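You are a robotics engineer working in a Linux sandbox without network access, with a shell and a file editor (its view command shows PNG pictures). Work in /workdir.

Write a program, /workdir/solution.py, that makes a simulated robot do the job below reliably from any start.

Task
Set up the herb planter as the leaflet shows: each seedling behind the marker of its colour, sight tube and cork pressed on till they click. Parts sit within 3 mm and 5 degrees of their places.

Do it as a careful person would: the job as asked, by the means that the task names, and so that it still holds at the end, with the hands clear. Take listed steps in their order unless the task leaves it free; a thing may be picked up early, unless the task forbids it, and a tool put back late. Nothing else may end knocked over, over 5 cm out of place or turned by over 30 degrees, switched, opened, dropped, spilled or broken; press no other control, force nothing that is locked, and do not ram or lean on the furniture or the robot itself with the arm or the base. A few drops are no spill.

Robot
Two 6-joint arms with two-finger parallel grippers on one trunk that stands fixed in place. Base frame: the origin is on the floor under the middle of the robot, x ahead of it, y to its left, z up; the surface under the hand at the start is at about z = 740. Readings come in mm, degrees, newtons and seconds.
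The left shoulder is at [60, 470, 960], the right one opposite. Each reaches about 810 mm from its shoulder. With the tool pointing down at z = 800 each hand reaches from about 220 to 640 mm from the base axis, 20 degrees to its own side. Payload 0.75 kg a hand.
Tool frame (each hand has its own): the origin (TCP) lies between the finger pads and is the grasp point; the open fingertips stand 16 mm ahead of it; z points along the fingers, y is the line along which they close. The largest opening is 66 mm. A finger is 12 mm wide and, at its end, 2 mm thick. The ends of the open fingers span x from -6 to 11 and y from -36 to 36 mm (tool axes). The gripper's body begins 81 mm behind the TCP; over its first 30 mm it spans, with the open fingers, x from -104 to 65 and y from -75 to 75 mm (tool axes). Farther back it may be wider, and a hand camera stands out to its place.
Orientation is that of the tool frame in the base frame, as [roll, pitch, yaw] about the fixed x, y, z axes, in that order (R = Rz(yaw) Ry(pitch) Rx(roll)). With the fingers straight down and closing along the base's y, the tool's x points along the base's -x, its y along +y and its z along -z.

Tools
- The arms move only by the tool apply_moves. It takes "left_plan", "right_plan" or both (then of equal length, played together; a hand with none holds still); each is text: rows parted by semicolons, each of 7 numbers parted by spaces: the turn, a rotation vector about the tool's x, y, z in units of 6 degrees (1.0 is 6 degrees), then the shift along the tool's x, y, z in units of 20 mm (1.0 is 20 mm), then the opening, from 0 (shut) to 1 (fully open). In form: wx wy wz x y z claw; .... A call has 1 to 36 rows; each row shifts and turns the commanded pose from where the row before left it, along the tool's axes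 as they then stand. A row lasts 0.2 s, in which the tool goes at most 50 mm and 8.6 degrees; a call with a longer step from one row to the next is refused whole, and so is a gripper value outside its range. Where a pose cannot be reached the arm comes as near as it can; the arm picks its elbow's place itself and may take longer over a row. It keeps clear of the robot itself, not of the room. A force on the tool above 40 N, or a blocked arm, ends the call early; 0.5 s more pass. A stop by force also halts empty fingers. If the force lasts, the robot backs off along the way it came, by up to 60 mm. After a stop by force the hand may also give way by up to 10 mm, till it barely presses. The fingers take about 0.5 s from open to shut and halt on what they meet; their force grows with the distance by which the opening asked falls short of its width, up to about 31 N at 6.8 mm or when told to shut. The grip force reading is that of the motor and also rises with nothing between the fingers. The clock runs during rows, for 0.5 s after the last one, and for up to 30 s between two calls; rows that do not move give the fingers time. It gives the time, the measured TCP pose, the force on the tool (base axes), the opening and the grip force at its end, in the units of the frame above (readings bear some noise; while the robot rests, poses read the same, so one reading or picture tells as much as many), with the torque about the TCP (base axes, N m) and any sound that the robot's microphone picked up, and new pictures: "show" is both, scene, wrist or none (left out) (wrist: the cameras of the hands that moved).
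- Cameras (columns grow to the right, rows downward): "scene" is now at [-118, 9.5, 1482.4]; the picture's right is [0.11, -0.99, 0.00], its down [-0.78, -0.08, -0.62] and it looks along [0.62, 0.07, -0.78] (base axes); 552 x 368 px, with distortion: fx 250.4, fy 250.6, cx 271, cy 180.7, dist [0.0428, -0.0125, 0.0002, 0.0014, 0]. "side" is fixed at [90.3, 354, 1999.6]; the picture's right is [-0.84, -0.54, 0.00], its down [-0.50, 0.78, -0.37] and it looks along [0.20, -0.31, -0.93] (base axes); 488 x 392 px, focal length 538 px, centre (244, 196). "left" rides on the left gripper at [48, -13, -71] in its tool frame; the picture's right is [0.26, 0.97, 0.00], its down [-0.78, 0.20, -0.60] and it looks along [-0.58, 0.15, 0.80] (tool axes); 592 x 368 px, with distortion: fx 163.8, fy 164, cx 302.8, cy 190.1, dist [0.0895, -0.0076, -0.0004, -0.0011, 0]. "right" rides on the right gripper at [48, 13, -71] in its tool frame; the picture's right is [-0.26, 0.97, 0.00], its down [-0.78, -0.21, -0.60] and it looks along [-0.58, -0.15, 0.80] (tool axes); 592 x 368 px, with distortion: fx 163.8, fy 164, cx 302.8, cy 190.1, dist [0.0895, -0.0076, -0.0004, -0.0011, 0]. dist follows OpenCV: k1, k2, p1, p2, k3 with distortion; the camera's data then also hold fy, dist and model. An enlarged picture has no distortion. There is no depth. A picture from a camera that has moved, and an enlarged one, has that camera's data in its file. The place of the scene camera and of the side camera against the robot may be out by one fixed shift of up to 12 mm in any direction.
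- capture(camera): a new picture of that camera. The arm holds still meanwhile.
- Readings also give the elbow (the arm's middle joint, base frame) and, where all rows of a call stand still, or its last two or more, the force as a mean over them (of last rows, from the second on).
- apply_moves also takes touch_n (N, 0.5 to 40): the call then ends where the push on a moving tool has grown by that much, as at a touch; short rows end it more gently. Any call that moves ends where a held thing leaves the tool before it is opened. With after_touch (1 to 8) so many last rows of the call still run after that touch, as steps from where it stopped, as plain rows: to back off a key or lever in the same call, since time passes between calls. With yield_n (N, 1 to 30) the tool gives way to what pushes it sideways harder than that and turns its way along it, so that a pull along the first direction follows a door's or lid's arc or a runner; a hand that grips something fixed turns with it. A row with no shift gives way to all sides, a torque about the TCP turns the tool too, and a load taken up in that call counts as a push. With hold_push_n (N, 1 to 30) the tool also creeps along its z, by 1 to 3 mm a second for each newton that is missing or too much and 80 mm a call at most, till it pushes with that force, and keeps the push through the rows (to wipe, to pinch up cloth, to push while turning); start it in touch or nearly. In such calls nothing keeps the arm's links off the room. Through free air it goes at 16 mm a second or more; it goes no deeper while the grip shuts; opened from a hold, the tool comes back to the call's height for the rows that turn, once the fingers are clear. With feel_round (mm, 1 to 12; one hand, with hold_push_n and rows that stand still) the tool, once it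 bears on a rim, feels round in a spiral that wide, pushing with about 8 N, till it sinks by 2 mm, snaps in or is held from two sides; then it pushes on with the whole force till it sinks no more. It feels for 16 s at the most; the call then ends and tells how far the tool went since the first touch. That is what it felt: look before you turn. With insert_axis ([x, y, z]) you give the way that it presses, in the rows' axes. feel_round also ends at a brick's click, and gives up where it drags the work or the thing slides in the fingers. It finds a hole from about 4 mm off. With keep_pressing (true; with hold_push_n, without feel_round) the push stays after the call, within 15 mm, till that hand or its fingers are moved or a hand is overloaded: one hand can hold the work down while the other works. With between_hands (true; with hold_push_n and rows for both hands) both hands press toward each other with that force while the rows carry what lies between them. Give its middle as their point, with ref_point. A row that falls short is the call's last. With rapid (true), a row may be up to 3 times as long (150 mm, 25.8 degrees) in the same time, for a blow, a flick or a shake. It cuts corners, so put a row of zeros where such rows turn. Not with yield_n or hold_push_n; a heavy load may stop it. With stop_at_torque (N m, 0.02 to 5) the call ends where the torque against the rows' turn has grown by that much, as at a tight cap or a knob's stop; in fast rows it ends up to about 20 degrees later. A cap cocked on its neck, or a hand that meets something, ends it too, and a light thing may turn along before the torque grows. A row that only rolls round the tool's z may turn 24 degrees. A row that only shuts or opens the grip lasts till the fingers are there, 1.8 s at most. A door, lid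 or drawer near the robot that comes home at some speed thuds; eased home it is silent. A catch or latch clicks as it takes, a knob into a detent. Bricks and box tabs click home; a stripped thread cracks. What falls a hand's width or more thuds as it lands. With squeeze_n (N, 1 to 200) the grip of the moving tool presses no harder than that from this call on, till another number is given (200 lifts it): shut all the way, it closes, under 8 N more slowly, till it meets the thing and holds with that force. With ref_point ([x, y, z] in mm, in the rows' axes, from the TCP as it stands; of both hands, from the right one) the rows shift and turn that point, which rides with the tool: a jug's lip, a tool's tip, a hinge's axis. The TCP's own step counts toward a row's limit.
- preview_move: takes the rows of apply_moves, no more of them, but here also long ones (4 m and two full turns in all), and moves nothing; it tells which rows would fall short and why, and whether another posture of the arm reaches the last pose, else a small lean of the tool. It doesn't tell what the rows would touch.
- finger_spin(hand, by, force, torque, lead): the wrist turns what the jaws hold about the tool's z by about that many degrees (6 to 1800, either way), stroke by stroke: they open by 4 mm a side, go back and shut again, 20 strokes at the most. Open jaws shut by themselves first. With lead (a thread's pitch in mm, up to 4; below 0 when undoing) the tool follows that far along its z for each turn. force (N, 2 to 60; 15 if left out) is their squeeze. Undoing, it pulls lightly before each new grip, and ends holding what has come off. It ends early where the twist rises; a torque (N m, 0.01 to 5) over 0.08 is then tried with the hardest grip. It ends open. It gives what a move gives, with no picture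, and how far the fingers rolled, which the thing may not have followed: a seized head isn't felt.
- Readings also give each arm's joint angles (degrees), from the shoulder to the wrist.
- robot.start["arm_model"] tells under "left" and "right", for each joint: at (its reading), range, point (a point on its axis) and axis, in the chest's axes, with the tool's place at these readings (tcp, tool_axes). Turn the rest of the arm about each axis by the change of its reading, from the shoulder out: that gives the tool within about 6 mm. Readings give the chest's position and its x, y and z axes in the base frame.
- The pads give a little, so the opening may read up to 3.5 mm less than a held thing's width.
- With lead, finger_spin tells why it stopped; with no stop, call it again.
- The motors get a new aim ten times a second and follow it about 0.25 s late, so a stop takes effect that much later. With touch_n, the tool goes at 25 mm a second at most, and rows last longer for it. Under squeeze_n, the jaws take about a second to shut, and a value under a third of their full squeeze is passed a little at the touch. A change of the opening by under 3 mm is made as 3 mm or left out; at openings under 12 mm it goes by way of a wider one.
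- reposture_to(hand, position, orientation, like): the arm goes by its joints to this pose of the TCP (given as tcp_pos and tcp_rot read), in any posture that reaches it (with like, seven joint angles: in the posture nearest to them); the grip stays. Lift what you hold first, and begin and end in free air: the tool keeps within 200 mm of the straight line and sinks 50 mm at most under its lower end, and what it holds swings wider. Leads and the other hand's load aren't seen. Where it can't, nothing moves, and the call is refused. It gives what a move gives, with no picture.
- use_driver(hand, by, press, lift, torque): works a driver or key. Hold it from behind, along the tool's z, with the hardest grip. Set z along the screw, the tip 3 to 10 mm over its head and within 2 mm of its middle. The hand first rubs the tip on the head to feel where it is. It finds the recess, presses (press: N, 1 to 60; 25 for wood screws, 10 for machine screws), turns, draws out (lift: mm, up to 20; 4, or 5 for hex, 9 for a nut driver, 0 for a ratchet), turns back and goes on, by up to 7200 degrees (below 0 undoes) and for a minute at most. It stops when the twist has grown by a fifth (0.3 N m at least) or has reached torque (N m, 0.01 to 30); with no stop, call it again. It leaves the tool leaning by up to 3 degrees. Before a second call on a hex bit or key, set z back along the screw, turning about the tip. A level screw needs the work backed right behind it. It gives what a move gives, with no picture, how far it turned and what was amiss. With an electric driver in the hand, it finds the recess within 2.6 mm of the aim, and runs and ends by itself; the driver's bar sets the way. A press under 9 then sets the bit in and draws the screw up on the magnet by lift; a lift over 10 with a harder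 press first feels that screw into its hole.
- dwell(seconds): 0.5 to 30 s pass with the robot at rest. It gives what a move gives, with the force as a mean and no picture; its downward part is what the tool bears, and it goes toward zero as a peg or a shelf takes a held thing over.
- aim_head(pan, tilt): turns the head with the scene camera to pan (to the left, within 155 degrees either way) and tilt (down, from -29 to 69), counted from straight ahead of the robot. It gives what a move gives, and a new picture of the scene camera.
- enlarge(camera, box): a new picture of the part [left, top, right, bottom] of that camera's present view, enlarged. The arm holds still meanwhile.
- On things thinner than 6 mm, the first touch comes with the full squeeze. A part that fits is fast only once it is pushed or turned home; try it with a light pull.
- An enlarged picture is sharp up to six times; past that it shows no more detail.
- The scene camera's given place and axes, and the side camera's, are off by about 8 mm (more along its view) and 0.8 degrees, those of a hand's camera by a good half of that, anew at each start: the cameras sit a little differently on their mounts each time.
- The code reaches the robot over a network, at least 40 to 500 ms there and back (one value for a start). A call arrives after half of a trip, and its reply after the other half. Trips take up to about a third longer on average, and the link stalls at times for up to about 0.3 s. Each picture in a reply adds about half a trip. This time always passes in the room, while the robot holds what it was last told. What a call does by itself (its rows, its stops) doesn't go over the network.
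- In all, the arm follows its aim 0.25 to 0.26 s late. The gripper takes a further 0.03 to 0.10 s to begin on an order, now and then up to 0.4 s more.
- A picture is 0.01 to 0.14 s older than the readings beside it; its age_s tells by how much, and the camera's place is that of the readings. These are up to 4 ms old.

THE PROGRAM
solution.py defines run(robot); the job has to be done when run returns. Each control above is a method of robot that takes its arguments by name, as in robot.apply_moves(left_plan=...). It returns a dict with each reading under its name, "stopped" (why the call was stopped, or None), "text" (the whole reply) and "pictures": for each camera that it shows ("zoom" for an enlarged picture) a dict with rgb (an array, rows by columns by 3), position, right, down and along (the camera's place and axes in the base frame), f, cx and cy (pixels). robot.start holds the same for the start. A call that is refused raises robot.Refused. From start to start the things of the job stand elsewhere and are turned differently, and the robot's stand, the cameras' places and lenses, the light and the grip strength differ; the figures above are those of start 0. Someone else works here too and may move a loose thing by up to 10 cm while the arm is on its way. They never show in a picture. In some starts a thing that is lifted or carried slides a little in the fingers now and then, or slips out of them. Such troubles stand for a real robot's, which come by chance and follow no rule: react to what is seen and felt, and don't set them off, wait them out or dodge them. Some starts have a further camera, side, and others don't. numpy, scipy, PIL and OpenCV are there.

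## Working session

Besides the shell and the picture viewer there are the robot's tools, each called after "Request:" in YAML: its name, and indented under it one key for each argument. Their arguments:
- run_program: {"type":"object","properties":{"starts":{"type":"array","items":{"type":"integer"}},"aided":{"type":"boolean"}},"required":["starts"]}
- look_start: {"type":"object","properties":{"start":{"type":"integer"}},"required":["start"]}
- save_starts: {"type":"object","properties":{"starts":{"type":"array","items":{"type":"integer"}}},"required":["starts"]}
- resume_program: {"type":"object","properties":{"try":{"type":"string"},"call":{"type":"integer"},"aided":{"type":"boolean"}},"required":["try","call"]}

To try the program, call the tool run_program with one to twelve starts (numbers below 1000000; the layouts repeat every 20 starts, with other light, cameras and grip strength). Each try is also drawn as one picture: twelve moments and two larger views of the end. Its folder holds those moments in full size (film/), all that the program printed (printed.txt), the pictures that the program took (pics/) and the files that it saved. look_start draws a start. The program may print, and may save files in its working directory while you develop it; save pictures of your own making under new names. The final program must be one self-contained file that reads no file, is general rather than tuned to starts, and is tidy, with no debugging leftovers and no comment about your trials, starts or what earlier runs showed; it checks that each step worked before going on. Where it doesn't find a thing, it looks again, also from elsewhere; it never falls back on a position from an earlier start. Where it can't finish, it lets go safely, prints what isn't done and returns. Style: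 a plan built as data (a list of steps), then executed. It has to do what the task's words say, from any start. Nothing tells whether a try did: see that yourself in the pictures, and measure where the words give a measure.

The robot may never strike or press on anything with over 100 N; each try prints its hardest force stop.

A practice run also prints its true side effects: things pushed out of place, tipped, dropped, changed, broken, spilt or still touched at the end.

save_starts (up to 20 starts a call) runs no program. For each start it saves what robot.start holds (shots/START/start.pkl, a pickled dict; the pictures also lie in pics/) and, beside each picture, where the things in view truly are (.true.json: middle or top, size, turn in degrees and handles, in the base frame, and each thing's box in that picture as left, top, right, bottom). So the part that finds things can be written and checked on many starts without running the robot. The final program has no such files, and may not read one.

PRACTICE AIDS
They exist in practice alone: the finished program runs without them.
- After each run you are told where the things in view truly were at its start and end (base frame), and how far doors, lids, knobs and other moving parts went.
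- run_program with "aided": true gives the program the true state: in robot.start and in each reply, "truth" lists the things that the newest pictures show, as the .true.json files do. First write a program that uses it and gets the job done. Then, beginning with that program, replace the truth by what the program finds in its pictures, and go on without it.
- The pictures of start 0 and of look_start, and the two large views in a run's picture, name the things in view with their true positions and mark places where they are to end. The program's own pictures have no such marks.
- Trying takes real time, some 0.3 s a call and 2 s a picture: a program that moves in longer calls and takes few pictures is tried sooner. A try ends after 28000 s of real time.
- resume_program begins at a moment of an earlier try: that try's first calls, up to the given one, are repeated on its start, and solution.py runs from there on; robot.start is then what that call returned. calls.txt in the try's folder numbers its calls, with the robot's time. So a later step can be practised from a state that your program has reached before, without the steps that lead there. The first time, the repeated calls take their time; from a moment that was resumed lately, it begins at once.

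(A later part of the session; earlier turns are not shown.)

```bash
cd /workdir; cat src/60_job.py
```

```text
# ---------------------------------------------------------------------------------- the job

IN_HAND = np.array([1.5, 0.5, 1.5, 1.0, 3.0, 2.0])
LOOSE = np.array([3, 3, 0, 0, 0, 2.0])
SEARCHES = ((1, (4, 2)), (1, (8, 4, 2)), (3, (24, 10, 4, 2)))
DITHER = [(0, 0)] * 3 + [(1, 0), (-1, 0), (0, 1), (0, -1), (1, 1), (-1, -1), (1, -1), (-1, 1)]
TRIES = 6


class Job:
    """Carries out the plan, step by step, and checks each step with the cameras."""

    def __init__(self, robot):
        self.robot, self.bench = robot, Bench(robot)
        self.hands = [Hand(robot, side) for side in ('left', 'right')]
        self.clicked = set()

    def park(self, hand):
        if hand.parked:
            return
        if self.bench.board.pose is None:
            hand.move(hand.home, 35)
        else:
            hand.follow(sum(way_to(self.bench, hand, hand.home), []))
        hand.parked = True

    def travel(self, hand, goal):
        """Takes the hand over the kit to goal, with the other one out of the way."""
        for other in self.hands:
            if other is not hand:
                self.park(other)
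        hand.follow(sum(way_to(self.bench, hand, goal), []))

    def survey(self):
        for hand in self.hands:
            self.park(hand)
        self.bench.survey([hand.part for hand in self.hands])

    def picture(self, hand):
        return View(self.robot.capture(camera=hand.side)['pictures'][hand.side], hand.mount)

    def calibrate(self, hand):
        """Finds the hand's camera on its mount, and by that camera the hand on the map."""
        trough, side = self.bench.trough, np.sign(hand.chain.shoulder[1])
        shots = [(View(self.robot.start['pictures'][hand.side]),
                  self.robot.start[f'{hand.side}_finger_gap'])]
        for place, heading, opening in (((-170, 220, 170), 10, 20), ((-150, 130, 160), -10, 40),
                                        ((-70, 60, 150), -25, 60)):
            hand.opening = opening
            goal = pose(carry(trough.pose, np.multiply(place, (1, side, 1))),
                        tool_axes(heading * side, 25))
            self.travel(hand, within_reach(hand, goal))
            shots.append((self.picture(hand), hand.gap))
        view = shots[-1][0]
        view.mount, sharpness = find_mount(hand.given_mount, shots)
        places = np.vstack([lattice(raised(trough.pose, rise), (70, 70), 5)
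                            for rise in (-24, -12, 0, 12, 24)])
        seen = scan(view, hand.pose, trough.kind.shape, yaws(yaw_of(trough.pose), 9, 3),
                    places, 5)[0][1]
        bodies = [part.body() for part in self.bench.known()] + [finger_masks(hand.gap)]
        fit = Fit(trough.pose @ inverse(seen) @ hand.pose, (8, 8, 8, 3, 3, 3), bodies)
        if fit.run([view], (30, 10, 5, 3)).support < SHOWN or sharpness < 0.3:
            raise Trouble(f'the {hand.side} camera does not find the kit')
        hand.mount, hand.calibrated = view.mount, True
        hand.gauge.learn(hand.angles, fit.bearer, fit.doubt)

    def look(self, hand, focus=None, spots=(), slack=None):
        """Finds by its camera where the hand, the part in it and the focus part are.

        The picture is enlarged round each of the spots. With slack, the focus part has to show.
        """
        bench, view, best = self.bench, self.picture(hand), (-np.inf,)
        spread = 1.5 * hand.gauge.spread(hand.angles) + (1, 1, 1, 0.3, 0.3, 0.3)
        for width, reaches in SEARCHES:
            bodies = bench.bodies({} if slack is None else {focus: np.multiply(slack, width)})
            needed = {} if slack is None else {focus: bodies[focus]}
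            if hand.part:
                bodies[hand.part] = needed[hand.part] = Body(
                    hand.part.kind.shape, hand.hold, IN_HAND * width, True,
                    pivot=carry(inverse(hand.hold), PAD))
            fit = Fit(hand.pose, spread * width, [*bodies.values(), finger_masks(hand.gap)])
            fit.run([view], reaches)
            supports = [fit.support] + [body.support for body in needed.values() if body.seen > 12]
            strain = (fit.way_back() / fit.slacks * width)[
                [0] + [1 + fit.loose.index(body) for body in needed.values()]]
            score = sum(supports) - 0.02 * np.log1p((strain ** 2).sum(axis=1)).sum()
            best = max(best, (score, fit, bodies, needed, min(supports)), key=FIRST)
            if best[-1] > (0.8 if reaches[0] < 7 else 0.65):
                break
        _, fit, bodies, needed, _ = best
        fit.run([view] + [enlarged(self.robot, hand.side, view, fit.bearer,
                                   spot + box_corners([-24] * 3, [24] * 3)) for spot in spots],
                (2, 2))
        for part, body in needed.items():
            if not body.shows:
                raise Trouble(f'the {hand.side} camera does not show the {part.name} where it was')
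        if fit.support < SHOWN - 0.1:
            raise Trouble(f'the {hand.side} camera does not show the kit where it was')
        hand.gauge.learn(hand.angles, fit.bearer, fit.doubt)
        change = hand.pose @ inverse(fit.bearer)
        for part in bench.known(bench.board) if focus else ():
            if bench.stack(part)[0] is bench.stack(focus)[0] and bodies[part].shows:
                frame = bodies[part].pose
                bench.shift(part, pose((*carry(change, frame[:3, 3])[:2], frame[2, 3]),
                                       frame[:3, :3]))
        if hand.part:
            hand.hold = bodies[hand.part].pose

    def fetch(self, part, grip):
        """Grips the part and lifts it clear."""
        hand, rise = grip.hand, rise_over(part.kind)

        def goal():
            return part.pose @ grip.tool

        hand.opening = min(grip.opening, hand.WIDEST)
        self.travel(hand, raised(goal(), rise + HOVER))
        self.look(hand, part, slack=LOOSE)
        hand.follow(hand.line(hand.angles, raised(goal(), rise), 6))
        hand.move(hand.hover(goal(), PAD, 7), 6)
        self.look(hand, part, [carry(goal(), PAD)], LOOSE / 2)
        for _ in range(4):
            hand.line_up(goal(), PAD, 1.0)
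            hand.sink(PAD, carry(goal(), PAD)[2])
            if norm(carry(hand.pose, PAD) - carry(goal(), PAD)) < 2.5:
                break
        hand.set_fingers(0, squeeze_n=part.kind.squeeze)
        if not max(grip.opening - SPARE - 6, 2) < hand.gap < grip.opening - SPARE + 4:
            hand.set_fingers(grip.opening)
            hand.move(raised(hand.pose, rise), 8)
            raise Trouble(f'the grip on the {part.name} has missed')
        hand.part, hand.hold, hand.held_gap = part, inverse(hand.pose) @ part.pose, hand.gap
        part.pose, part.step = None, None
        self.look(hand, spots=[carry(hand.pose, PAD)])
        hand.move(raised(hand.pose, lift_for(self.bench, hand)), 5)

    def put(self, hand, step, spin):
        """Brings the held part to its place and lets go of it there."""
        part, bench, base = hand.part, self.bench, self.bench.placed(step.base)

        def goal(height, aside=(0, 0)):
            return bench.seat(step) @ pose((*aside, height)) @ spin @ inverse(hand.hold)

        def level(height):
            return bench.seat(step)[2, 3] + height

        def height():
            return (hand.pose @ hand.hold)[2, 3] - level(0)

        def look(slack=None):
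            sights = step.sights or [step.at + step.clear * UP]
            self.look(hand, base, carry(base.pose, sights), slack)

        self.travel(hand, goal(step.clear + HOVER))
        look(None if base is bench.board else STANDING)
        for gate, play in step.gates:
            for aside in DITHER:
                hand.move(hand.hover(goal(gate), hand.hold[:3, 3], 6), 5)
                look()
                hand.line_up(goal(gate, 0.7 * np.array(aside)), hand.hold[:3, 3], play)
                hand.sink(hand.hold[:3, 3], level(gate - 4.3))
                look()
                if height() < gate - 2.8:
                    break
            else:
                hand.move(goal(step.clear + HOVER), 5)
                raise Trouble(f'the {part.name} does not go into its place')
        hand.heard = ''
        hand.move(goal(-2), 4, free=False)
        look()
        if height() > 1.5 + 1.5 * step.clicks:
            hand.push(goal(height()), hand.hold[:3, 3], 5)
            look()
        if height() > 5:
            hand.move(goal(step.clear + HOVER), 5)
            raise Trouble(f'the {part.name} sticks on the way to its seat')
        hand.relax()
        self.let_go(hand)
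        self.check(hand, part, step)

    def let_go(self, hand):
        part = hand.part
        part.pose, hand.part = hand.pose @ hand.hold, None
        hand.set_fingers(hand.held_gap + SPARE)
        hand.move(raised(hand.pose, rise_over(part.kind)), 5)

    def check(self, hand, part, step):
        """Looks at a part that was let go, and notes the step as done if it sits in its place."""
        seat = self.bench.seat(step)

        def settled():
            off = inverse(seat) @ part.pose
            return seat @ upright(off[:3, 3] * (1, 1, 0), yaw_of(off))

        part.pose = settled()
        self.look(hand, part, [part.pose[:3, 3] + part.kind.low * UP], (2, 2, 1.5, 0.7, 0.7, 1))
        off, part.pose = step_between(seat, part.pose), settled()
        if off[2] > 2.5 + 3 * step.clicks or step.gates and norm(off[:2]) > 4:
            raise Trouble(f'the {part.name} does not sit in its place')
        part.step = step if step in PLAN else None
        if 'snap' in hand.heard:
            self.clicked.add(step)

    def press(self, part):
        """Presses a part home with the shut fingertips, harder and harder till it clicks."""
        table = stances(self.bench, part, part.pose, touches_on(part.kind, self.hands), HOVER)
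        grip = min(table, key=lambda grip: grip.cost + table[grip][0])
        hand, spin = grip.hand, table[grip][1]

        def goal():
            return part.pose @ spin @ grip.tool

        hand.opening, hand.heard = 0, ''
        self.travel(hand, raised(goal(), 2 * HOVER))
        self.look(hand, part, slack=STANDING)
        hand.move(hand.hover(goal(), TIP, 8), 5)
        hand.line_up(goal(), TIP, 1.0)
        hand.sink(TIP, carry(goal(), TIP)[2] + 1)
        for force in (8, 13, 18, 23, 28, 32):
            hand.push(goal(), TIP, force)
            if 'snap' in hand.heard:
                self.clicked.add(part.step)
                break
        hand.relax()
        hand.move(raised(hand.pose, 2 * HOVER), 5)
        if part.step not in self.clicked:
            raise Trouble(f'the {part.name} has not clicked')

    def done(self, step):
        return self.bench.placed(step.name) and (not step.clicks or step in self.clicked)

    def advance(self, step):
        """Makes the next move toward a step: a grip, a carry or a press."""
        for hand in self.hands:
            if not hand.calibrated:
                return self.calibrate(hand)
        if self.bench.placed(step.name):
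            return self.press(self.bench.placed(step.name))
        held = [hand.part for hand in self.hands if hand.part]
        free = [part for part in self.bench.known() if part.name == step.kind and not part.step]
        if not held + free:
            raise Trouble(f'no {step.kind} is in sight')
        part = held[0] if held else max(free, key=lambda part: part.pose[1, 3])
        grip, spin, place, last_spin = next_carry(self.bench, self.hands, part, step)
        if held:
            return self.put(grip.hand, place, last_spin)
        part.pose = part.pose @ spin
        return self.fetch(part, grip)

    def recover(self):
        """Forgets a part that has left the fingers, and maps the bench anew."""
        for hand in self.hands:
            if hand.part and not hand.holds:
                hand.part = None
                hand.set_fingers(hand.held_gap + SPARE)
        self.survey()

    def carry_out(self, step):
        """Works at a step till it is done, and sets out anew after each trouble."""
        shaken = self.bench.board.pose is None
        for _ in range(TRIES):
            try:
                if shaken:
                    self.recover()
                for _ in range(10):
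                    if self.done(step):
                        return True
                    self.advance(step)
            except (Trouble, self.robot.Refused) as trouble:
                print(f'{step.name}: {trouble}')
            shaken = True
        return False


def run(robot):
    job = Job(robot)
    for step in PLAN:
        if not job.carry_out(step):
            break
    job.survey()
    print('Not done:', [step.name for step in PLAN if not job.done(step)])
```

```bash
cd /workdir; cat src/55_reach.py src/45_bench.py
```

```text
# ---------------------------------------------------------------------------------- reach

PAD = np.array([2.0, 0.0, 12.0])
TIP = np.array([5.0, 0.0, 16.0])
LIFT = 28.0
HOVER = 10.0
SPARE = 13.0


def tool_axes(heading, tilt):
    """The tool's axes when its fingers point down, tilted out toward heading."""
    return turn([0, 0, heading]) @ turn([0, -tilt, 0]) @ np.diag([-1.0, 1, -1])


def wires(pairs, spacing):
    return np.vstack([np.linspace(a, b, int(norm(np.subtract(b, a)) / spacing) + 2)
                      for a, b in pairs])


def cage(low, high):
    corners = box_corners(low, high)
    return [(a, b) for a in corners for b in corners if (a < b).sum() == 1 and (a > b).sum() == 0]


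FINGER = wires([((-2.8, 0, 16), (-26, 6.6, -50)), ((6.9, 0, 16), (12, 6.6, -50)),
                ((-2.8, 2.9, 16), (-26, 24, -50)), ((6.9, 2.9, 16), (21, 30, -50)),
                ((2, 2.9, 16), (0, 28, -50)), ((33, 6, -48), (33, 31, -48)),
                ((33, 6, -60), (33, 31, -60))], 3)
HOUSING = wires(cage((-30, -75, -111), (30, 75, -81)) + cage((-104, -35, -140), (-30, 35, -81))
                + cage((42, -25, -95), (65, 25, -65)) + cage((-35, -35, -200), (35, 35, -111)), 9)


def clearances(bench, points, others):
    """The least distance of the points from each of the other parts."""
    gaps = []
    for other in others:
        shape, local = other.kind.shape, carry(inverse(other.pose), points)
        near = ((local > shape.low - 30) & (local < shape.high + 30)).all(axis=1)
        gaps.append(shape.clearance(local[near]).min() if near.any() else 30.0)
    return np.array(gaps + [(points[:, 2] - bench.board.pose[2, 3] + BOARD[2]).min()])


def housing_clearances(bench, tool, others):
    """As clearances, for the gripper's body, which also keeps off the leaflet and other kits."""
    points = carry(tool, HOUSING)
    local = carry(inverse(bench.board.pose), points)
    beside = np.maximum(local[:, 2] - 35, BOARD[1] + 20 - np.abs(local[:, 1]))
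    behind = BOARD[0] + 35 + 0.15 * local[:, 2] - local[:, 0]
    return np.r_[clearances(bench, points, others), beside.min(), behind.min()]


def fingers_at(tool, gap):
    return carry(tool, np.vstack(finger_points(FINGER, gap)))


@dataclass(eq=False)
class Grip:
    """One hand on a part: the tool's pose in the part's frame, the fingers' opening and a cost."""
    hand: Hand
    tool: np.ndarray
    opening: float
    cost: float = 0.0


def rise_over(kind):
    """How far the hand rises from its grip till its fingertips are over the part."""
    return kind.shape.high[2] - kind.low + 8


def grips_on(kind, hands):
    """Each way to hold a kind of part."""
    for hand, (y, width), heading, tilt in product(hands, kind.holds, kind.headings,
                                                   range(10, kind.tilt + 1, 5)):
        axes = tool_axes(heading, tilt)
        place = (0, y, kind.low - (FINGER @ axes[2]).min()) - axes @ PAD * (1, 1, 0)
        yield Grip(hand, pose(place, axes), width + SPARE,
                   ((tilt - 20) / 45) ** 2 + abs(heading) / 12 + abs(y) / 200)


def touches_on(kind, hands):
    """Each way to set the shut fingertips on the top of a kind of part."""
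    for hand, tilt in product(hands, range(5, 46, 5)):
        axes = tool_axes(0, tilt)
        yield Grip(hand, pose(kind.shape.high[2] * UP - axes @ TIP, axes), 0, (tilt / 30) ** 2)


def posture_cost(hand, tool, rise):
    """Grows as the arm nears its full length, and as the wrist gets straight or twisted."""
    stretch = max(norm(hand.gauge.arm(raised(tool, height))) for height in (0, rise))
    if stretch > hand.LONGEST:
        return np.inf
    angles, limits = hand.gauge.posture(tool), hand.chain.limits
    spare = np.minimum(angles - limits[:, 0], limits[:, 1] - angles) / (5, 1, 1, 8, 8, 8)
    return np.exp((stretch - hand.LONGEST) / 10) + np.exp((18 - angles[4]) / 6) \
        + (angles[3] / 100) ** 2 + (angles[5] / 150) ** 2 + np.exp(4 - 2 * spare.min())


def crowding_cost(bench, part, tool, gap):
    """Grows as the fingers, open by gap, or the gripper's body come near other things."""
    others = bench.known(part)
    fingers = clearances(bench, fingers_at(tool, min(gap, Hand.WIDEST)), others)
    housing = housing_clearances(bench, tool, others)
    if fingers.min() < 0.8 or housing.min() < 5:
        return np.inf
    return np.exp(-fingers / 2.5).sum() + 2 * np.exp(-housing / 6).sum()


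def stances(bench, part, frame, grips, rise):
    """For each grip on the part at frame: its least cost, and the part's spin that gives that."""
    spins, table = yaws(0, 175, 10) if part.kind.round else [np.eye(4)], {}
    for grip in grips:
        table[grip] = (np.inf, None)
        for cost, spin in sorted(((posture_cost(grip.hand, frame @ spin @ grip.tool, rise), spin)
                                  for spin in spins), key=FIRST):
            if cost >= min(table[grip][0], 30):
                break
            cost += crowding_cost(bench, part, frame @ spin @ grip.tool, grip.opening)
            table[grip] = min(table[grip], (cost, spin), key=FIRST)
    return table


def stops(bench, part):
    """Steps to places where the part could wait: free sockets, or free spots on the board."""
    shape = part.kind.shape
    if part.kind.sockets:
        places = [replace(step, name='stop') for step in PLAN
                  if step.base == 'trough' and KINDS[step.kind].sockets == part.kind.sockets]
    else:
        spots = sorted(lattice(np.eye(4), BOARD[:2] - 35, 45), key=norm)
        places = [Step('stop', part.name, 'board', tuple(spot), 5) for spot in spots]
    others = bench.known(part, *[bench.trough] * bool(part.kind.sockets))
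    edges = np.vstack([carry(other.pose, other.kind.shape.cloud()) for other in others])

    def room(frame):
        gaps = clearances(bench, carry(frame, shape.cloud()), set(others) - {bench.board})[:-1]
        return min([*gaps, shape.clearance(carry(inverse(frame), edges)).min()])

    return [step for step in places if room(bench.seat(step)) > 12]


def next_carry(bench, hands, part, step):
    """The best carry toward the step's place: straight there, or to a stop for a new grip.

    Returns the grip, the part's spin in it, the step that it ends with and the spin there.
    """
    grips, rise = list(grips_on(part.kind, hands)), max(rise_over(part.kind), LIFT)
    starts = {Grip(hand, inverse(hand.hold), hand.held_gap + SPARE): (0, np.eye(4))
              for hand in hands if hand.part is part} \
        or stances(bench, part, part.pose, grips, rise)
    starts = {grip: start for grip, start in starts.items() if start[0] < np.inf}

    def ends(place):
        return stances(bench, part, bench.seat(place), dict.fromkeys([*grips, *starts]),
                       max(rise, place.clear + HOVER))

    def cheapest(place, table, onward=0.0):
        return min(((onward + grip.cost + cost + table[grip][0], grip, spin, place, table[grip][1])
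                    for grip, (cost, spin) in starts.items()), key=FIRST, default=(np.inf,))

    last = ends(step)
    best = cheapest(step, last)
    for tried, stop in enumerate(stops(bench, part)):
        if best[0] < 3.3 + 0.15 * tried or not starts:
            break
        table = ends(stop)
        onward = 2 + min(grip.cost + table[grip][0] + last[grip][0] for grip in grips)
        best = min(best, cheapest(stop, table, onward), key=FIRST)
    if best[0] == np.inf:
        raise Trouble(f'no hand can bring the {part.name} to its place')
    return best[1:]


def lift_for(bench, hand):
    """How far the hand has to rise for the part in it to come free."""
    points = carry(hand.pose @ hand.hold, hand.part.kind.shape.cloud())
    return next((height for height in np.arange(LIFT, 90, 8)
                 if clearances(bench, points + height * UP, bench.known()).min() > 3), LIFT)


def within_reach(hand, frame):
    """The frame, drawn toward the shoulder till the arm reaches it."""
    while norm(hand.gauge.arm(frame)) > hand.LONGEST:
        frame = pose(frame[:3, 3] - 3 * unit(hand.gauge.arm(frame) * (1, 1, 0)), frame[:3, :3])
    return frame


def way_to(bench, hand, goal):
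    """Three stretches of joint angles (up, across, down) that keep clear of all that is mapped."""
    others, ways = bench.known(), []

    def over(frame, height):
        return within_reach(hand, raised(frame, max(height - frame[2, 3], 0)))

    def gap(angles):
        tool = hand.gauge.pose(angles)
        points = fingers_at(tool, hand.gap if hand.part else max(hand.gap, hand.opening))
        if hand.part:
            points = np.vstack([points, carry(tool @ hand.hold, hand.part.kind.shape.cloud())])
        return min(clearances(bench, points, others).min(),
                   housing_clearances(bench, tool, others).min())

    lowest = min(hand.pose[2, 3], goal[2, 3])
    ends = max(6 - gap(hand.angles), 0)
    for height in np.arange(lowest + 10, lowest + 200, 20):
        up = hand.line(hand.angles, over(hand.pose, height), 20)
        across = hand.swing(up[-1], over(goal, height), 30 if hand.part else 40)
        down = hand.line(across[-1], goal, 15)
        between = [(a + b) / 2 for a, b in zip([up[-1], *across], across)]
        least = min(min(map(gap, across + between)) - 8, min(map(gap, up + down)) + ends)
        ways.append((least, [up, across, down]))
        if least > 5:
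            break
    return max(ways, key=FIRST)[1]
# ---------------------------------------------------------------------------------- the map

FIXED = (0, 0, 0, 0, 0, 0)
RESTING = (0.4, 0.4, 0, 0, 0, 0.2)
STANDING = (1, 1, 0, 0, 0, 0.5)
HEAD_SLACK = (14, 14, 14, 0.8, 0.8, 0.8)


class Part:
    """A thing on the bench. step is the step that put it in its place, if any did."""

    def __init__(self, name, frame=None):
        self.name, self.kind, self.pose, self.step = name, KINDS[name], frame, None

    def body(self, slack=None, used=True):
        return Body(self.kind.shape, self.pose, slack, used=used)


def lattice(frame, half, step):
    """Points step apart on a level rectangle about the frame's origin."""
    xs, ys = (np.arange(-size, size + 0.1, step) for size in half)
    return carry(frame, [(x, y, 0) for x in xs for y in ys])


def yaws(middle, reach, step):
    return [upright((0, 0, 0), middle + yaw) for yaw in np.arange(-reach, reach + 0.1, step)]


def enlarged(robot, camera, view, bearer, points):
    """An enlarged view of the same camera that just shows the points."""
    pixels = view.project(carry(inverse(bearer), points))
    low, high = pixels.min(axis=0), pixels.max(axis=0)
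    half = view.size / 2 * np.clip(((high - low) / view.size).max(), 1 / 6, 0.9)
    middle = ((low + high) / 2).clip(half, view.size - half)
    box = [int(value) for value in (*(middle - half), *(middle + half))]
    return View(robot.enlarge(camera=camera, box=box)['pictures']['zoom'], view.mount)


def box_corners(low, high):
    return np.array([(x, y, z) for x in (low[0], high[0]) for y in (low[1], high[1])
                     for z in (low[2], high[2])], float)


def colour_of(view, camera, body, others):
    """The herb colour that is most like what the view shows of a seedling's cup or a marker."""
    colours = [colour for colour, _ in HERBS.values()]
    points = np.random.default_rng(0).uniform(body.shape.low, body.shape.high, (200, 3))
    points = carry(body.before(camera), points)
    depth, stuff, _ = trace([body], camera, np.zeros(3), unit(points), 'table')
    shown = np.isin(stuff, [STUFF[colour] for colour in colours]) \
        & (depth < trace(others, camera, np.zeros(3), unit(points), 'table')[0])
    if not shown.any():
        return None
    seen = np.median(tint(tones(view.sample(view.project(points[None, shown]))))[0], axis=0)
    return min(colours, key=lambda colour: norm(seen - tint(TONES[STUFF[colour]])))


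class Bench:
    """Where the parts are, as the head camera sees them. The trough sets the map's frame."""

    def __init__(self, robot):
        self.robot, self.fix = robot, np.eye(4)
        names = ['trough', 'board'] + [step.kind for step in PLAN]
        self.parts = [Part(name) for name in sorted(names, key=list(KINDS).index)]
        self.trough, self.board = self.parts[:2]

    def known(self, *besides):
        return [part for part in self.parts if part.pose is not None and part not in besides]

    def placed(self, name):
        """The part that the step of this name has put in place."""
        bases = {'trough': self.trough, 'board': self.board}
        return {**bases, **{part.step.name: part for part in self.known() if part.step}}.get(name)

    def seat(self, step):
        return self.placed(step.base).pose @ pose(step.at)

    def stack(self, part):
        """The part and those that it rests on, from the lowest up."""
        return (self.stack(self.placed(part.step.base)) if part.step else []) + [part]

    def load(self, part):
        """The parts that rest on this one."""
        return [other for other in self.known(part) if part in self.stack(other)]

    def shift(self, part, frame):
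        """Gives a part a new pose. What rests on it goes along."""
        for other in self.load(part):
            other.pose = frame @ inverse(part.pose) @ other.pose
        part.pose = frame

    def bodies(self, slacks=None):
        """A body for each known part, linked as the parts are stacked. slacks override the usual."""
        usual = {part: RESTING if part.step else STANDING for part in self.known(self.board)}
        bodies = {part: part.body({**usual, **(slacks or {})}.get(part)) for part in self.known()}
        for part, body in bodies.items():
            body.bases = [bodies[base] for base in self.stack(part)[:-1]]
        return bodies

    def ground(self, points):
        """The points, brought to the height of the board or of the table round it."""
        inside = (np.abs(carry(inverse(self.board.pose), points)[:, :2]) < BOARD[:2]).all(axis=1)
        return np.c_[points[:, :2], self.board.pose[2, 3] - BOARD[2] * ~inside]

    def find_kit(self):
        """Turns the head till it sees the trough, and finds the board under that."""
        area = lattice(pose((520, 0, TABLE + BOARD[2])), (260, 400), 8)
        for pan, tilt in ((0, 52), (0, 42), (25, 48), (-25, 48)):
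            view = View(self.robot.aim_head(pan=pan, tilt=tilt)['pictures']['scene'])
            score, frame = scan(view, view.given, self.trough.kind.shape, yaws(0, 45, 5), area,
                                8)[0]
            if score < 0.4:
                continue
            view = enlarged(self.robot, 'scene', view, view.given,
                            carry(frame, box_corners((-300, -300, 0), (120, 300, 0))))
            trough = Body(self.trough.kind.shape, frame, (6, 6, 0, 0, 0, 3))
            Fit(view.given, FIXED, [trough]).run([view], (12, 5))
            camera = Fit(view.given, HEAD_SLACK, [trough]).run([view], (5, 3, 2)).bearer
            if trough.support > SHOWN:
                self.trough.pose, self.fix = trough.pose, camera @ inverse(view.given)
                self.board.pose = self.search(self.board, view, camera)
            if self.board.pose is not None:
                return
        raise Trouble('the planter kit is not in sight')

    def guesses(self, part, view, camera):
        """Likely poses of a part that stands somewhere on or near the board."""
        shape, yaw = part.kind.shape, yaw_of(self.trough.pose)
        if part is self.trough or part is self.board:
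            places = lattice(self.trough.pose, (150, 150), 6)
            return [frame for _, frame in scan(view, camera, shape, yaws(yaw, 24, 3), places, 6)]
        sockets = [self.board.pose @ pose((*socket, 0)) for socket in part.kind.sockets]
        step, turns = (3, yaws(0, 0, 1)) if part.kind.round else (5, yaws(yaw, 40, 2.5))
        places = self.ground(lattice(self.board.pose, BOARD[:2] + 60, step))
        for other in self.known(self.board, part, *self.load(part)):
            foot = carry(inverse(other.pose), places + 2 * UP)
            places = places[other.kind.shape.clearance(foot) > 3]
        return sockets + [frame for _, frame in scan(view, camera, shape, turns, places, step)]

    def search(self, part, view, camera):
        """The pose at which the view shows the part, with what rests on it, if it does."""
        load, tried, best = self.load(part), [], (SHOWN, None)
        others = [other.body(used=False) for other in self.known(part, *load)]
        for frame in self.guesses(part, view, camera):
            if len(tried) < 5 and all(norm(frame[:3, 3] - place) > 12 for place in tried):
                tried.append(frame[:3, 3])
                body = Body(part.kind.shape, frame, np.multiply(STANDING, 3))
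                riders = [Body(other.kind.shape, frame @ inverse(part.pose) @ other.pose)
                          for other in load]
                for rider in riders:
                    rider.bases = [body]
                fit = Fit(camera, FIXED, others + riders + [body]).run([view], (5, 3, 2))
                if body.seen > 12 \
                        and part.kind.colour in (None, colour_of(view, camera, body, others)):
                    best = max(best, (fit.support, body.pose), key=FIRST)
        return best[1]

    def refit(self, views, slack):
        """Refines the camera's and the loose parts' poses. Returns the parts that do not show."""
        bodies = self.bodies()
        fit = Fit(self.fix @ views[0].given, slack, list(bodies.values())).run(views, (5, 3, 2))
        self.fix = fit.bearer @ inverse(views[0].given)
        for part, body in bodies.items():
            if body.shows and not part.step:
                self.shift(part, body.pose)
        return [part for part, body in bodies.items() if not body.shows]

    def survey(self, held=()):
        """Checks each part's place and searches for those that are not where they were."""
        first = self.board.pose is None
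        if first:
            self.find_kit()
        view = View(self.robot.capture(camera='scene')['pictures']['scene'])
        corner = (*(BOARD[:2] + 50), 0)
        views = [enlarged(self.robot, 'scene', view, self.fix @ view.given, carry(frame, corners))
                 for frame, corners in (
                     (self.board.pose, box_corners(np.negative(corner), corner)),
                     (self.trough.pose, box_corners((-55, -160, 0), (40, 160, 110))))]
        slack = HEAD_SLACK if first else (1, 1, 1, 0.1, 0.1, 0.1)
        gone = self.refit(views, slack)
        if any(self.trough in self.stack(part) for part in gone):
            frame = self.search(self.trough, views[0], self.fix @ view.given)
            self.shift(self.trough, self.trough.pose if frame is None else frame)
            gone = self.refit(views, slack)
        for part in self.parts[2:]:
            if part in gone and not part.step:
                part.pose = None
        for part in self.parts[2:]:
            if (part.pose is None or part in gone) and part not in held:
                frame = self.search(part, views[0], self.fix @ view.given)
                if frame is not None and not self.load(part):
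                    part.pose, part.step = frame, None
        self.refit(views, slack)
```

```bash
cd /workdir; cat src/30_vision.py
```

```text
# ---------------------------------------------------------------------------------- vision

SHOWN = 0.55


class View:
    """One picture with its lens. mount is the camera's pose in the frame that bears it."""

    def __init__(self, picture, mount=None):
        self.rgb = np.asarray(picture['rgb'])[:, :, :3].astype(np.float32)
        self.size = np.array(self.rgb.shape[1::-1])
        self.focal = np.array([picture['f'], picture.get('fy') or picture['f']], float)
        self.centre = np.array([picture['cx'], picture['cy']], float) - 0.5
        self.dist = np.zeros(5) if picture.get('dist') is None else np.array(picture['dist'], float)
        left, _, right = np.linalg.svd(np.c_[picture['right'], picture['down'], picture['along']])
        self.given = pose(picture['position'], left @ right)
        self.mount = np.eye(4) if mount is None else mount

    def project(self, points):
        points = carry(inverse(self.mount), points)
        depth = np.maximum(points[..., 2], 1e-3)
        x, y = points[..., 0] / depth, points[..., 1] / depth
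        k1, k2, p1, p2, k3 = self.dist
        rr = np.minimum(x * x + y * y, 5.0)
        gain = 1 + rr * (k1 + rr * (k2 + rr * k3))
        bent = np.stack([x * gain + 2 * p1 * x * y + p2 * (rr + 2 * x * x),
                         y * gain + p1 * (rr + 2 * y * y) + 2 * p2 * x * y], axis=-1)
        return bent * self.focal + self.centre

    def slopes(self, points):
        """How the pixels of points move with the points: an array of 2 x 3 matrices."""
        pixels = self.project(points)
        return np.stack([(self.project(points + 0.01 * way) - pixels) / 0.01
                         for way in np.eye(3)], axis=-1)

    def shows(self, points, margin=4.0):
        pixels = self.project(points)
        return ((pixels > margin) & (pixels < self.size - 1 - margin)).all(axis=-1) \
            & (unit(points - self.mount[:3, 3]) @ self.mount[:3, 2] > 0.4)

    def sample(self, pixels, image=None):
        """The picture's values at an array of pixels (rows by columns by 2)."""
        pixels, image = pixels.astype(np.float32), self.rgb if image is None else image
        return np.hstack([cv2.remap(image, part, None, cv2.INTER_LINEAR,
                                    borderMode=cv2.BORDER_REPLICATE)
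                          for part in np.array_split(pixels, pixels.shape[1] // 30000 + 1, 1)])


class Body:
    """A shape in a fit. Its pose is in the world, or in the bearer's frame if it rides along.

    slack holds how far the pose may be off (3 shifts, 3 turns about the pivot); a body without
    it is fixed. A body moves along with each of its bases. One that is not used only hides others.
    """

    def __init__(self, shape, frame, slack=None, rides=False, used=True, pivot=(0, 0, 0)):
        self.shape, self.pose, self.pivot = shape, frame, pose(pivot)
        self.start = frame @ self.pivot
        self.slack = None if slack is None else np.array(slack, float)
        self.rides, self.used, self.bases = rides, used, []
        self.seen, self.support = 0, 0.0

    @property
    def shows(self):
        """Whether the last fit found the body's edges, as far as they are in view."""
        return self.seen <= 12 or self.support > SHOWN - 0.1

    def before(self, bearer):
        return self.pose if self.rides else inverse(bearer) @ self.pose

    def way_back(self):
        return step_between(self.pose @ self.pivot, self.start)


def trace(bodies, bearer, eye, rays, ground):
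    """The distance, stuff and normal of what each ray meets first, in the bearer's frame."""
    depth, stuff = np.full(len(rays), np.inf), np.full(len(rays), STUFF[ground])
    normal = np.zeros((len(rays), 3))
    for body in bodies:
        frame = body.before(bearer)
        t, kind, facing = body.shape.trace(carry(inverse(frame), eye), rays @ frame[:3, :3])
        first = t < depth
        depth[first], stuff[first] = t[first], kind[first]
        normal[first] = facing[first] @ frame[:3, :3].T
    return depth, stuff, normal * -np.sign((normal * rays).sum(axis=1, keepdims=True))


def likeness(got, sides, leeway):
    """How well the tints on the two sides of edges agree with the stuffs expected there."""
    wanted = tint(TONES[sides])[:, :, None]
    sheen = tint(TONES[STUFF['board']]) - wanted
    share = (((got - wanted) * sheen).sum(axis=-1, keepdims=True)
             / ((sheen ** 2).sum(axis=-1, keepdims=True) + 1e-3)).clip(-0.5, 0.75)
    wanted = wanted + GLOSS[sides][:, :, None, None] * share * sheen
    change = wanted[1] - wanted[0]
    error = np.linalg.norm(got[1] - got[0] - change, axis=-1)
    return np.exp(-0.5 * (error / (0.13 + 0.4 * np.linalg.norm(change, axis=-1))) ** 2
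                  - 0.5 * ((got - wanted) ** 2).sum(axis=(0, 3)) / leeway ** 2)


class Probes:
    """The visible edge points of the bodies in one view, and the colour steps found across them."""

    SPACING = 3.0
    CHOICES = 4

    def __init__(self, view, bearer, bodies, ground='table'):
        self.view, eye = view, view.mount[:3, 3]
        rows = [np.zeros((0, 11))]
        for index, body in enumerate(bodies):
            frame = body.before(bearer)
            curves = body.shape.edges(carry(inverse(frame), eye)) if body.used else []
            if not curves:
                continue
            local, tangent = (np.vstack(part) for part in zip(*curves))
            number = np.repeat(np.arange(len(curves)), [len(curve[0]) for curve in curves])
            points = carry(frame, local)
            steps = np.linalg.norm(np.diff(view.project(points), axis=0, prepend=0), axis=1)
            run = np.cumsum(steps.clip(0, self.SPACING)) // self.SPACING
            keep = view.shows(points) & (np.diff(run, prepend=-1) > 0)
            rows.append(np.c_[local, points, tangent @ frame[:3, :3].T,
                              0 * number + index, number][keep])
        rows = np.vstack(rows)
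        points, tangent = rows[:, 3:6], rows[:, 6:9]
        length = np.linalg.norm(points - eye, axis=1)
        across = unit(np.cross(points - eye, tangent))
        slopes = view.slopes(points)
        normal = unit(np.einsum('nij,nj->ni', slopes, tangent))[:, ::-1] * (1, -1)
        gain = np.einsum('ni,nij,nj->n', normal, slopes, across)
        normal *= np.sign(gain)[:, None]
        pixel_wide = across / np.maximum(np.abs(gain), 1e-3)[:, None]
        offsets = (0, -1.3, 1.3, -4, 4)
        rays = unit(np.vstack([points - eye + k * pixel_wide for k in offsets]))
        depth, stuff, facing = (part.reshape(len(offsets), len(rows), *part.shape[1:])
                                for part in trace(bodies, bearer, eye, rays, ground))
        front = depth < length - 1.5
        keep = ~front[0] | (~(front[1] & front[2]) & (np.abs(depth[0] - length) < 6))
        keep &= (stuff != STUFF['unknown']).all(axis=0)
        keep &= (stuff[1] != stuff[2]) | ((facing[1] * facing[2]).sum(axis=1) < 0.8) \
            | (np.abs(np.minimum(depth[1], 1e4) - np.minimum(depth[2], 1e4)) > 12)
        self.local, self.sides = rows[keep, :3], stuff[1:3, keep]
        self.body, self.edge = rows[keep, 9].astype(int), (rows[keep, 9:] @ (1000, 1)).astype(int)
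        self.say = np.bincount(self.edge)[self.edge].clip(3) ** -0.5
        self.normal, self.pixel = normal[keep], view.project(points[keep])
        self.gain = np.abs(gain[keep])
        self.found, self.merit = np.zeros((2, len(self.pixel), self.CHOICES))

    def search(self, reach):
        """Finds the colour steps within reach pixels, and rates them by the colours expected."""
        if not len(self.pixel):
            return
        run = np.arange(-reach - 3.5, reach + 3.6, 0.5)
        line = self.pixel[:, None] + run[:, None] * self.normal[:, None]
        along = self.normal[:, None, ::-1] * (1, -1)
        rgb = sum(self.view.sample(line + k * along) for k in (-1.2, 0, 1.2)) / 3
        rgb = cv2.GaussianBlur(rgb, (7, 1), 1.0)
        tone = tones(rgb)
        merit = likeness(tint(np.stack([tone[:, 1:-9], tone[:, 9:-1]])), self.sides, 0.4)
        strength = np.linalg.norm(tone[:, 6:-4] - tone[:, 4:-6], axis=-1)
        merit *= strength ** 2 / (strength ** 2 + 0.09 ** 2)
        rise = np.linalg.norm(rgb[:, 6:-4] - rgb[:, 4:-6], axis=-1)
        low, peak, high = rise[:, :-2], rise[:, 1:-1], rise[:, 2:]
        merit = merit[:, 1:-1] * ((peak >= low) & (peak > high))
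        place = run[6:-6] + 0.25 * (high - low) / np.maximum(2 * peak - low - high, 1e-6)
        best = np.argsort(-merit, axis=1)[:, :self.CHOICES]
        self.merit = np.take_along_axis(merit, best, axis=1)
        self.found = np.where(self.merit > 0, np.take_along_axis(place, best, axis=1), 0.0)

    def match(self, moved, blur, some=slice(None)):
        """Each probe's way to its likeliest step and its trust, were the model moved so far."""
        miss = self.found[some] - moved[..., None]
        weight = self.merit[some] * np.exp(-0.5 * (miss / blur) ** 2)
        total = weight.sum(axis=-1)
        return (weight * miss).sum(axis=-1) / (total + 1e-9), total / (total + 0.15)

    def weights(self, trust, scale):
        """The probes' weights. Those on one edge share its errors, so they count as few."""
        shared = np.bincount(self.edge, trust)[self.edge] / 2.5
        return trust / (0.2 * scale + shared * ((0.15 * self.gain) ** 2 + (0.15 * scale) ** 2))

    def slopes(self, bearer, bodies, loose):
        """How the probes move across their edges with each unknown, and how far they have moved."""
        rows = np.zeros((len(self.pixel), 6 + 6 * len(loose)))
        outer, points = np.zeros((2, len(self.pixel), 3))
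        for index in np.unique(self.body):
            mine = self.body == index
            outer[mine] = carry(bodies[index].pose, self.local[mine])
            points[mine] = carry(bodies[index].before(bearer), self.local[mine])
        moved = ((self.view.project(points) - self.pixel) * self.normal).sum(axis=1)
        pulls = np.einsum('ni,nij->nj', self.normal, self.view.slopes(points))
        for index in np.unique(self.body):
            body, mine = bodies[index], self.body == index
            pull = pulls[mine] if body.rides else pulls[mine] @ bearer[:3, :3].T

            def about(frame):
                return np.c_[pull, np.radians(np.cross(outer[mine] - frame[:3, 3], pull))]

            if not body.rides:
                rows[mine, :6] = -about(bearer)
            for number, mover in enumerate(loose, 1):
                if mover is body or mover in body.bases:
                    rows[mine, 6 * number:6 * number + 6] = about(mover.pose @ mover.pivot)
        return rows, moved

    def best_guess(self, rows, moved, slack, reach):
        """The step of six unknowns, among random ones within their slack, that most edges favour."""
        some = np.flatnonzero(rows.any(axis=1))
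        some = some[::len(some) // 300 + 1]
        random, best = np.random.default_rng(0), np.zeros(6)
        for width in (1.2, 0.5, 0.25) if len(some) else ():
            steps = best + np.vstack([np.zeros(6), random.normal(size=(700, 6))]) * slack * width
            blur = max(1.2, reach * width / 7)
            trust = self.match(moved[some] + steps @ rows[some].T, blur, some)[1]
            cost = ((steps / np.maximum(slack, 1e-3)) ** 2).sum(axis=1)
            best = steps[np.argmax(np.average(trust, 1, self.say[some]) - 0.003 * cost)]
        return best


class Fit:
    """Fits the pose of a camera's bearer, and of the bodies that have slack, to pictures."""

    def __init__(self, bearer, slack, bodies):
        self.start, self.bearer, self.bodies = bearer, bearer, bodies
        self.loose = [body for body in bodies if body.slack is not None]
        self.slacks = np.array([slack] + [body.slack for body in self.loose], float).clip(1e-3)
        self.doubt, self.support = np.diag(self.slacks[0] ** 2), 0.0

    def way_back(self):
        """The steps that lead each pose back to where it started."""
        return np.array([step_between(self.bearer, self.start)]
                        + [body.way_back() for body in self.loose])

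    def nudge(self, steps):
        self.bearer = nudged(self.bearer, steps[0])
        for mover, step in zip(self.loose, steps[1:]):
            change = nudged(mover.pose @ mover.pivot, step) @ inverse(mover.pose @ mover.pivot)
            mover.pose = change @ mover.pose
            for body in self.bodies:
                if mover in body.bases:
                    body.pose, body.start = change @ body.pose, change @ body.start

    def run(self, views, reaches):
        """Runs a round for each of the reaches, which are search ranges in the first view's pixels.

        A first reach of 7 or more begins with a wide search. Each body is told the share of its
        edges that the views show.
        """
        scales = [min(view.focal[0] / views[0].focal[0], 3.0) for view in views]
        for number, reach in enumerate(reaches):
            probes = [Probes(view, self.bearer, self.bodies) for view in views]
            for probe, scale in zip(probes, scales):
                probe.search(np.ceil(reach * scale))
            if number == 0 and reach >= 7:
                self._leap(probes[0], reach)
            for blur in np.geomspace(min(reach / 2.5, 3.0), max(reach / 12, 0.7), 4):
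                self._improve(probes, scales, blur)
        return self

    def _leap(self, probe, reach):
        for index in np.flatnonzero(self.slacks.max(axis=1) > 1):
            rows, moved = probe.slopes(self.bearer, self.bodies, self.loose)
            steps = np.zeros(self.slacks.shape)
            steps[index] = probe.best_guess(rows[:, 6 * index:6 * index + 6], moved,
                                            self.slacks[index], reach)
            self.nudge(steps)

    def _improve(self, probes, scales, blur):
        matrix = np.diag(self.slacks.ravel() ** -2)
        vector, tally = matrix @ self.way_back().ravel(), np.zeros((len(self.bodies), 3))
        for probe, scale in zip(probes, scales):
            rows, moved = probe.slopes(self.bearer, self.bodies, self.loose)
            miss, trust = probe.match(moved, blur * np.sqrt(scale))
            weight = probe.weights(trust, scale)
            matrix += rows.T @ (rows * weight[:, None])
            vector += rows.T @ (miss * weight)
            np.add.at(tally, probe.body, np.c_[trust >= 0, probe.say, probe.say * (trust > 0.45)])
        self.nudge(np.linalg.solve(matrix, vector).reshape(-1, 6))
        self.doubt = np.linalg.inv(matrix)[:6, :6]
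        for body, (seen, total, found) in zip(self.bodies, tally):
            body.seen, body.support = int(seen), found / max(total, 1e-3)
        _, total, found = tally[[not body.rides for body in self.bodies]].sum(axis=0)
        self.support = found / max(total, 5)


def scan(view, camera, shape, attitudes, places, step):
    """Poses of a shape, best first, whose outline shows the right colours in the view.

    Each of the attitudes (poses about the origin) is tried at each of the places, step mm apart.
    """
    middle, found = places.mean(axis=0), []
    wide = 0.8 * step * view.focal[0] / norm(middle - camera[:3, 3])
    tints = tint(tones(cv2.GaussianBlur(view.rgb, (0, 0), 0.4 * wide)))
    for attitude in attitudes:
        probes = Probes(view, camera, [Body(shape, pose(middle) @ attitude)], 'board')
        outline = np.flatnonzero(probes.sides[0] != probes.sides[1])
        spots = places
        for count, kept in ((9, len(places) // 30 + 40), (60, 40)) if len(outline) else ():
            some = outline[np.linspace(0, len(outline) - 1, count).astype(int)]
            pixels = view.project(carry(inverse(camera),
                                        carry(attitude, probes.local[some])[:, None] + spots))
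            got = np.stack([view.sample(pixels + k * probes.normal[some, None], tints)
                            for k in (-wide, wide)])
            contrast = ((got[1] - got[0]) ** 2).sum(axis=-1)
            score = (likeness(got, probes.sides[:, some], 0.25)
                     * contrast / (contrast + 0.05 ** 2)).mean(axis=0)
            order = np.argsort(-score)[:kept]
            spots, score = spots[order], score[order]
        found += [(value, pose(spot) @ attitude) for value, spot in zip(score, spots)]
    return sorted(found, key=lambda entry: -entry[0])


# The straight edges of a finger's outline, with y counted from its tip's inner face.
FINGER_EDGES = [((-4.0, 0.4, 12.7), (-23.9, 5.9, -43.4), 24),
                ((7.3, 3.8, 13.8), (12.6, 14.2, -11.0), 14),
                ((-0.9, 0.1, 16.0), (5.0, 0.1, 16.0), 5)]


def finger_points(points, gap):
    """Points of one finger, as they lie on each of the two at this opening."""
    return [(np.asarray(points, float) + (0, gap / 2, 0)) * (1, sign, 1) for sign in (1, -1)]


def find_mount(given, shots):
    """The hand camera's pose in the tool frame, from the dark outline of the fingers.

    Each shot is a view and the fingers' opening in it. Also returns how sharp the outline is.
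    """
    line = np.vstack([np.linspace(a, b, count) for a, b, count in FINGER_EDGES])
    ahead = np.vstack([np.tile(np.subtract(b, a), (count, 1)) for a, b, count in FINGER_EDGES])
    brights = [cv2.GaussianBlur(view.rgb.max(axis=2), (0, 0), 0.8) for view, _ in shots]

    def outline(step, offset=0.0):
        pixels = []
        for view, gap in shots:
            view.mount = nudged(given, step)
            pixels.append(view.project(np.vstack(finger_points(line + offset, gap))))
        return np.array(pixels)

    def across(pixels, run):
        return np.array([view.sample(points[:, None] + run[:, None] * normal[:, None], bright)
                         for (view, _), bright, points, normal
                         in zip(shots, brights, pixels, normals)])

    step = np.zeros(6)
    normals = unit(outline(step, 0.01 * ahead) - outline(step))[..., ::-1] * (1, -1)
    normals *= np.sign(((outline(step) - outline(step, (6, 3, -5) - line)) * normals).sum(
        axis=-1, keepdims=True))
    shifts, score = np.mgrid[-16:16.1:1.0, -12:12.1:1.0, -18:18.1:1.5].reshape(3, -1).T, 0
    for (view, gap), bright, normal in zip(shots, brights, normals):
        pixels = view.project(np.vstack(finger_points(line, gap)) - shifts[:, None])
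        outside, inside = (tones(view.sample(pixels + k * normal, bright)) for k in (3, -3))
        score = score + (outside - inside).clip(-0.3, 0.5).mean(axis=1)
    step[:3] = shifts[score.argmax()]
    prior = 1 / np.array([7, 7, 7, 0.35, 0.35, 0.35]) ** 2
    for reach in (6, 4, 3, 3, 3):
        pixels, run = outline(step), np.arange(-reach, reach + 0.01, 0.25)
        level = across(pixels, run).reshape(-1, len(run))
        rise = (level[:, 4:] - level[:, :-4]) * np.exp(-0.5 * (run[2:-2] / reach) ** 2)
        miss = run[2:-2][rise.argmax(axis=1)]
        weight = (rise.max(axis=1) / 15).clip(0, 1) / (1 + (miss * 5 / reach) ** 2)
        rows = np.array([((outline(step + 0.01 * way) - pixels) * normals).sum(axis=-1).ravel()
                         for way in np.eye(6)]).T / 0.01
        step = step + np.linalg.solve(
            rows.T @ (rows * weight[:, None]) / len(shots) + np.diag(prior),
            rows.T @ (miss * weight) / len(shots) - prior * step)
    return nudged(given, step), np.percentile(weight.reshape(-1, len(line)).mean(axis=0), 25)


def finger_masks(gap):
    """Rough solids round the fingers, which hide what lies behind them."""
    blade = [(x, y, 16.5) for x in (-3.3, 7.4) for y in (-0.2, 3.2)] \
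        + [(x, y, -50) for x in (-27, 19) for y in (6.0, 30)]
    bulge = [(x, y, z) for x, z in ((8, -34), (28, -48), (28, -58), (-28, -80), (15, -80))
             for y in (5.5, 35 - 0.4 * abs(x))]
    shape = Shape()
    for points in finger_points(blade, gap) + finger_points(bulge, gap):
        shape.hull('unknown', points)
    return Body(shape, np.eye(4), rides=True, used=False)
```

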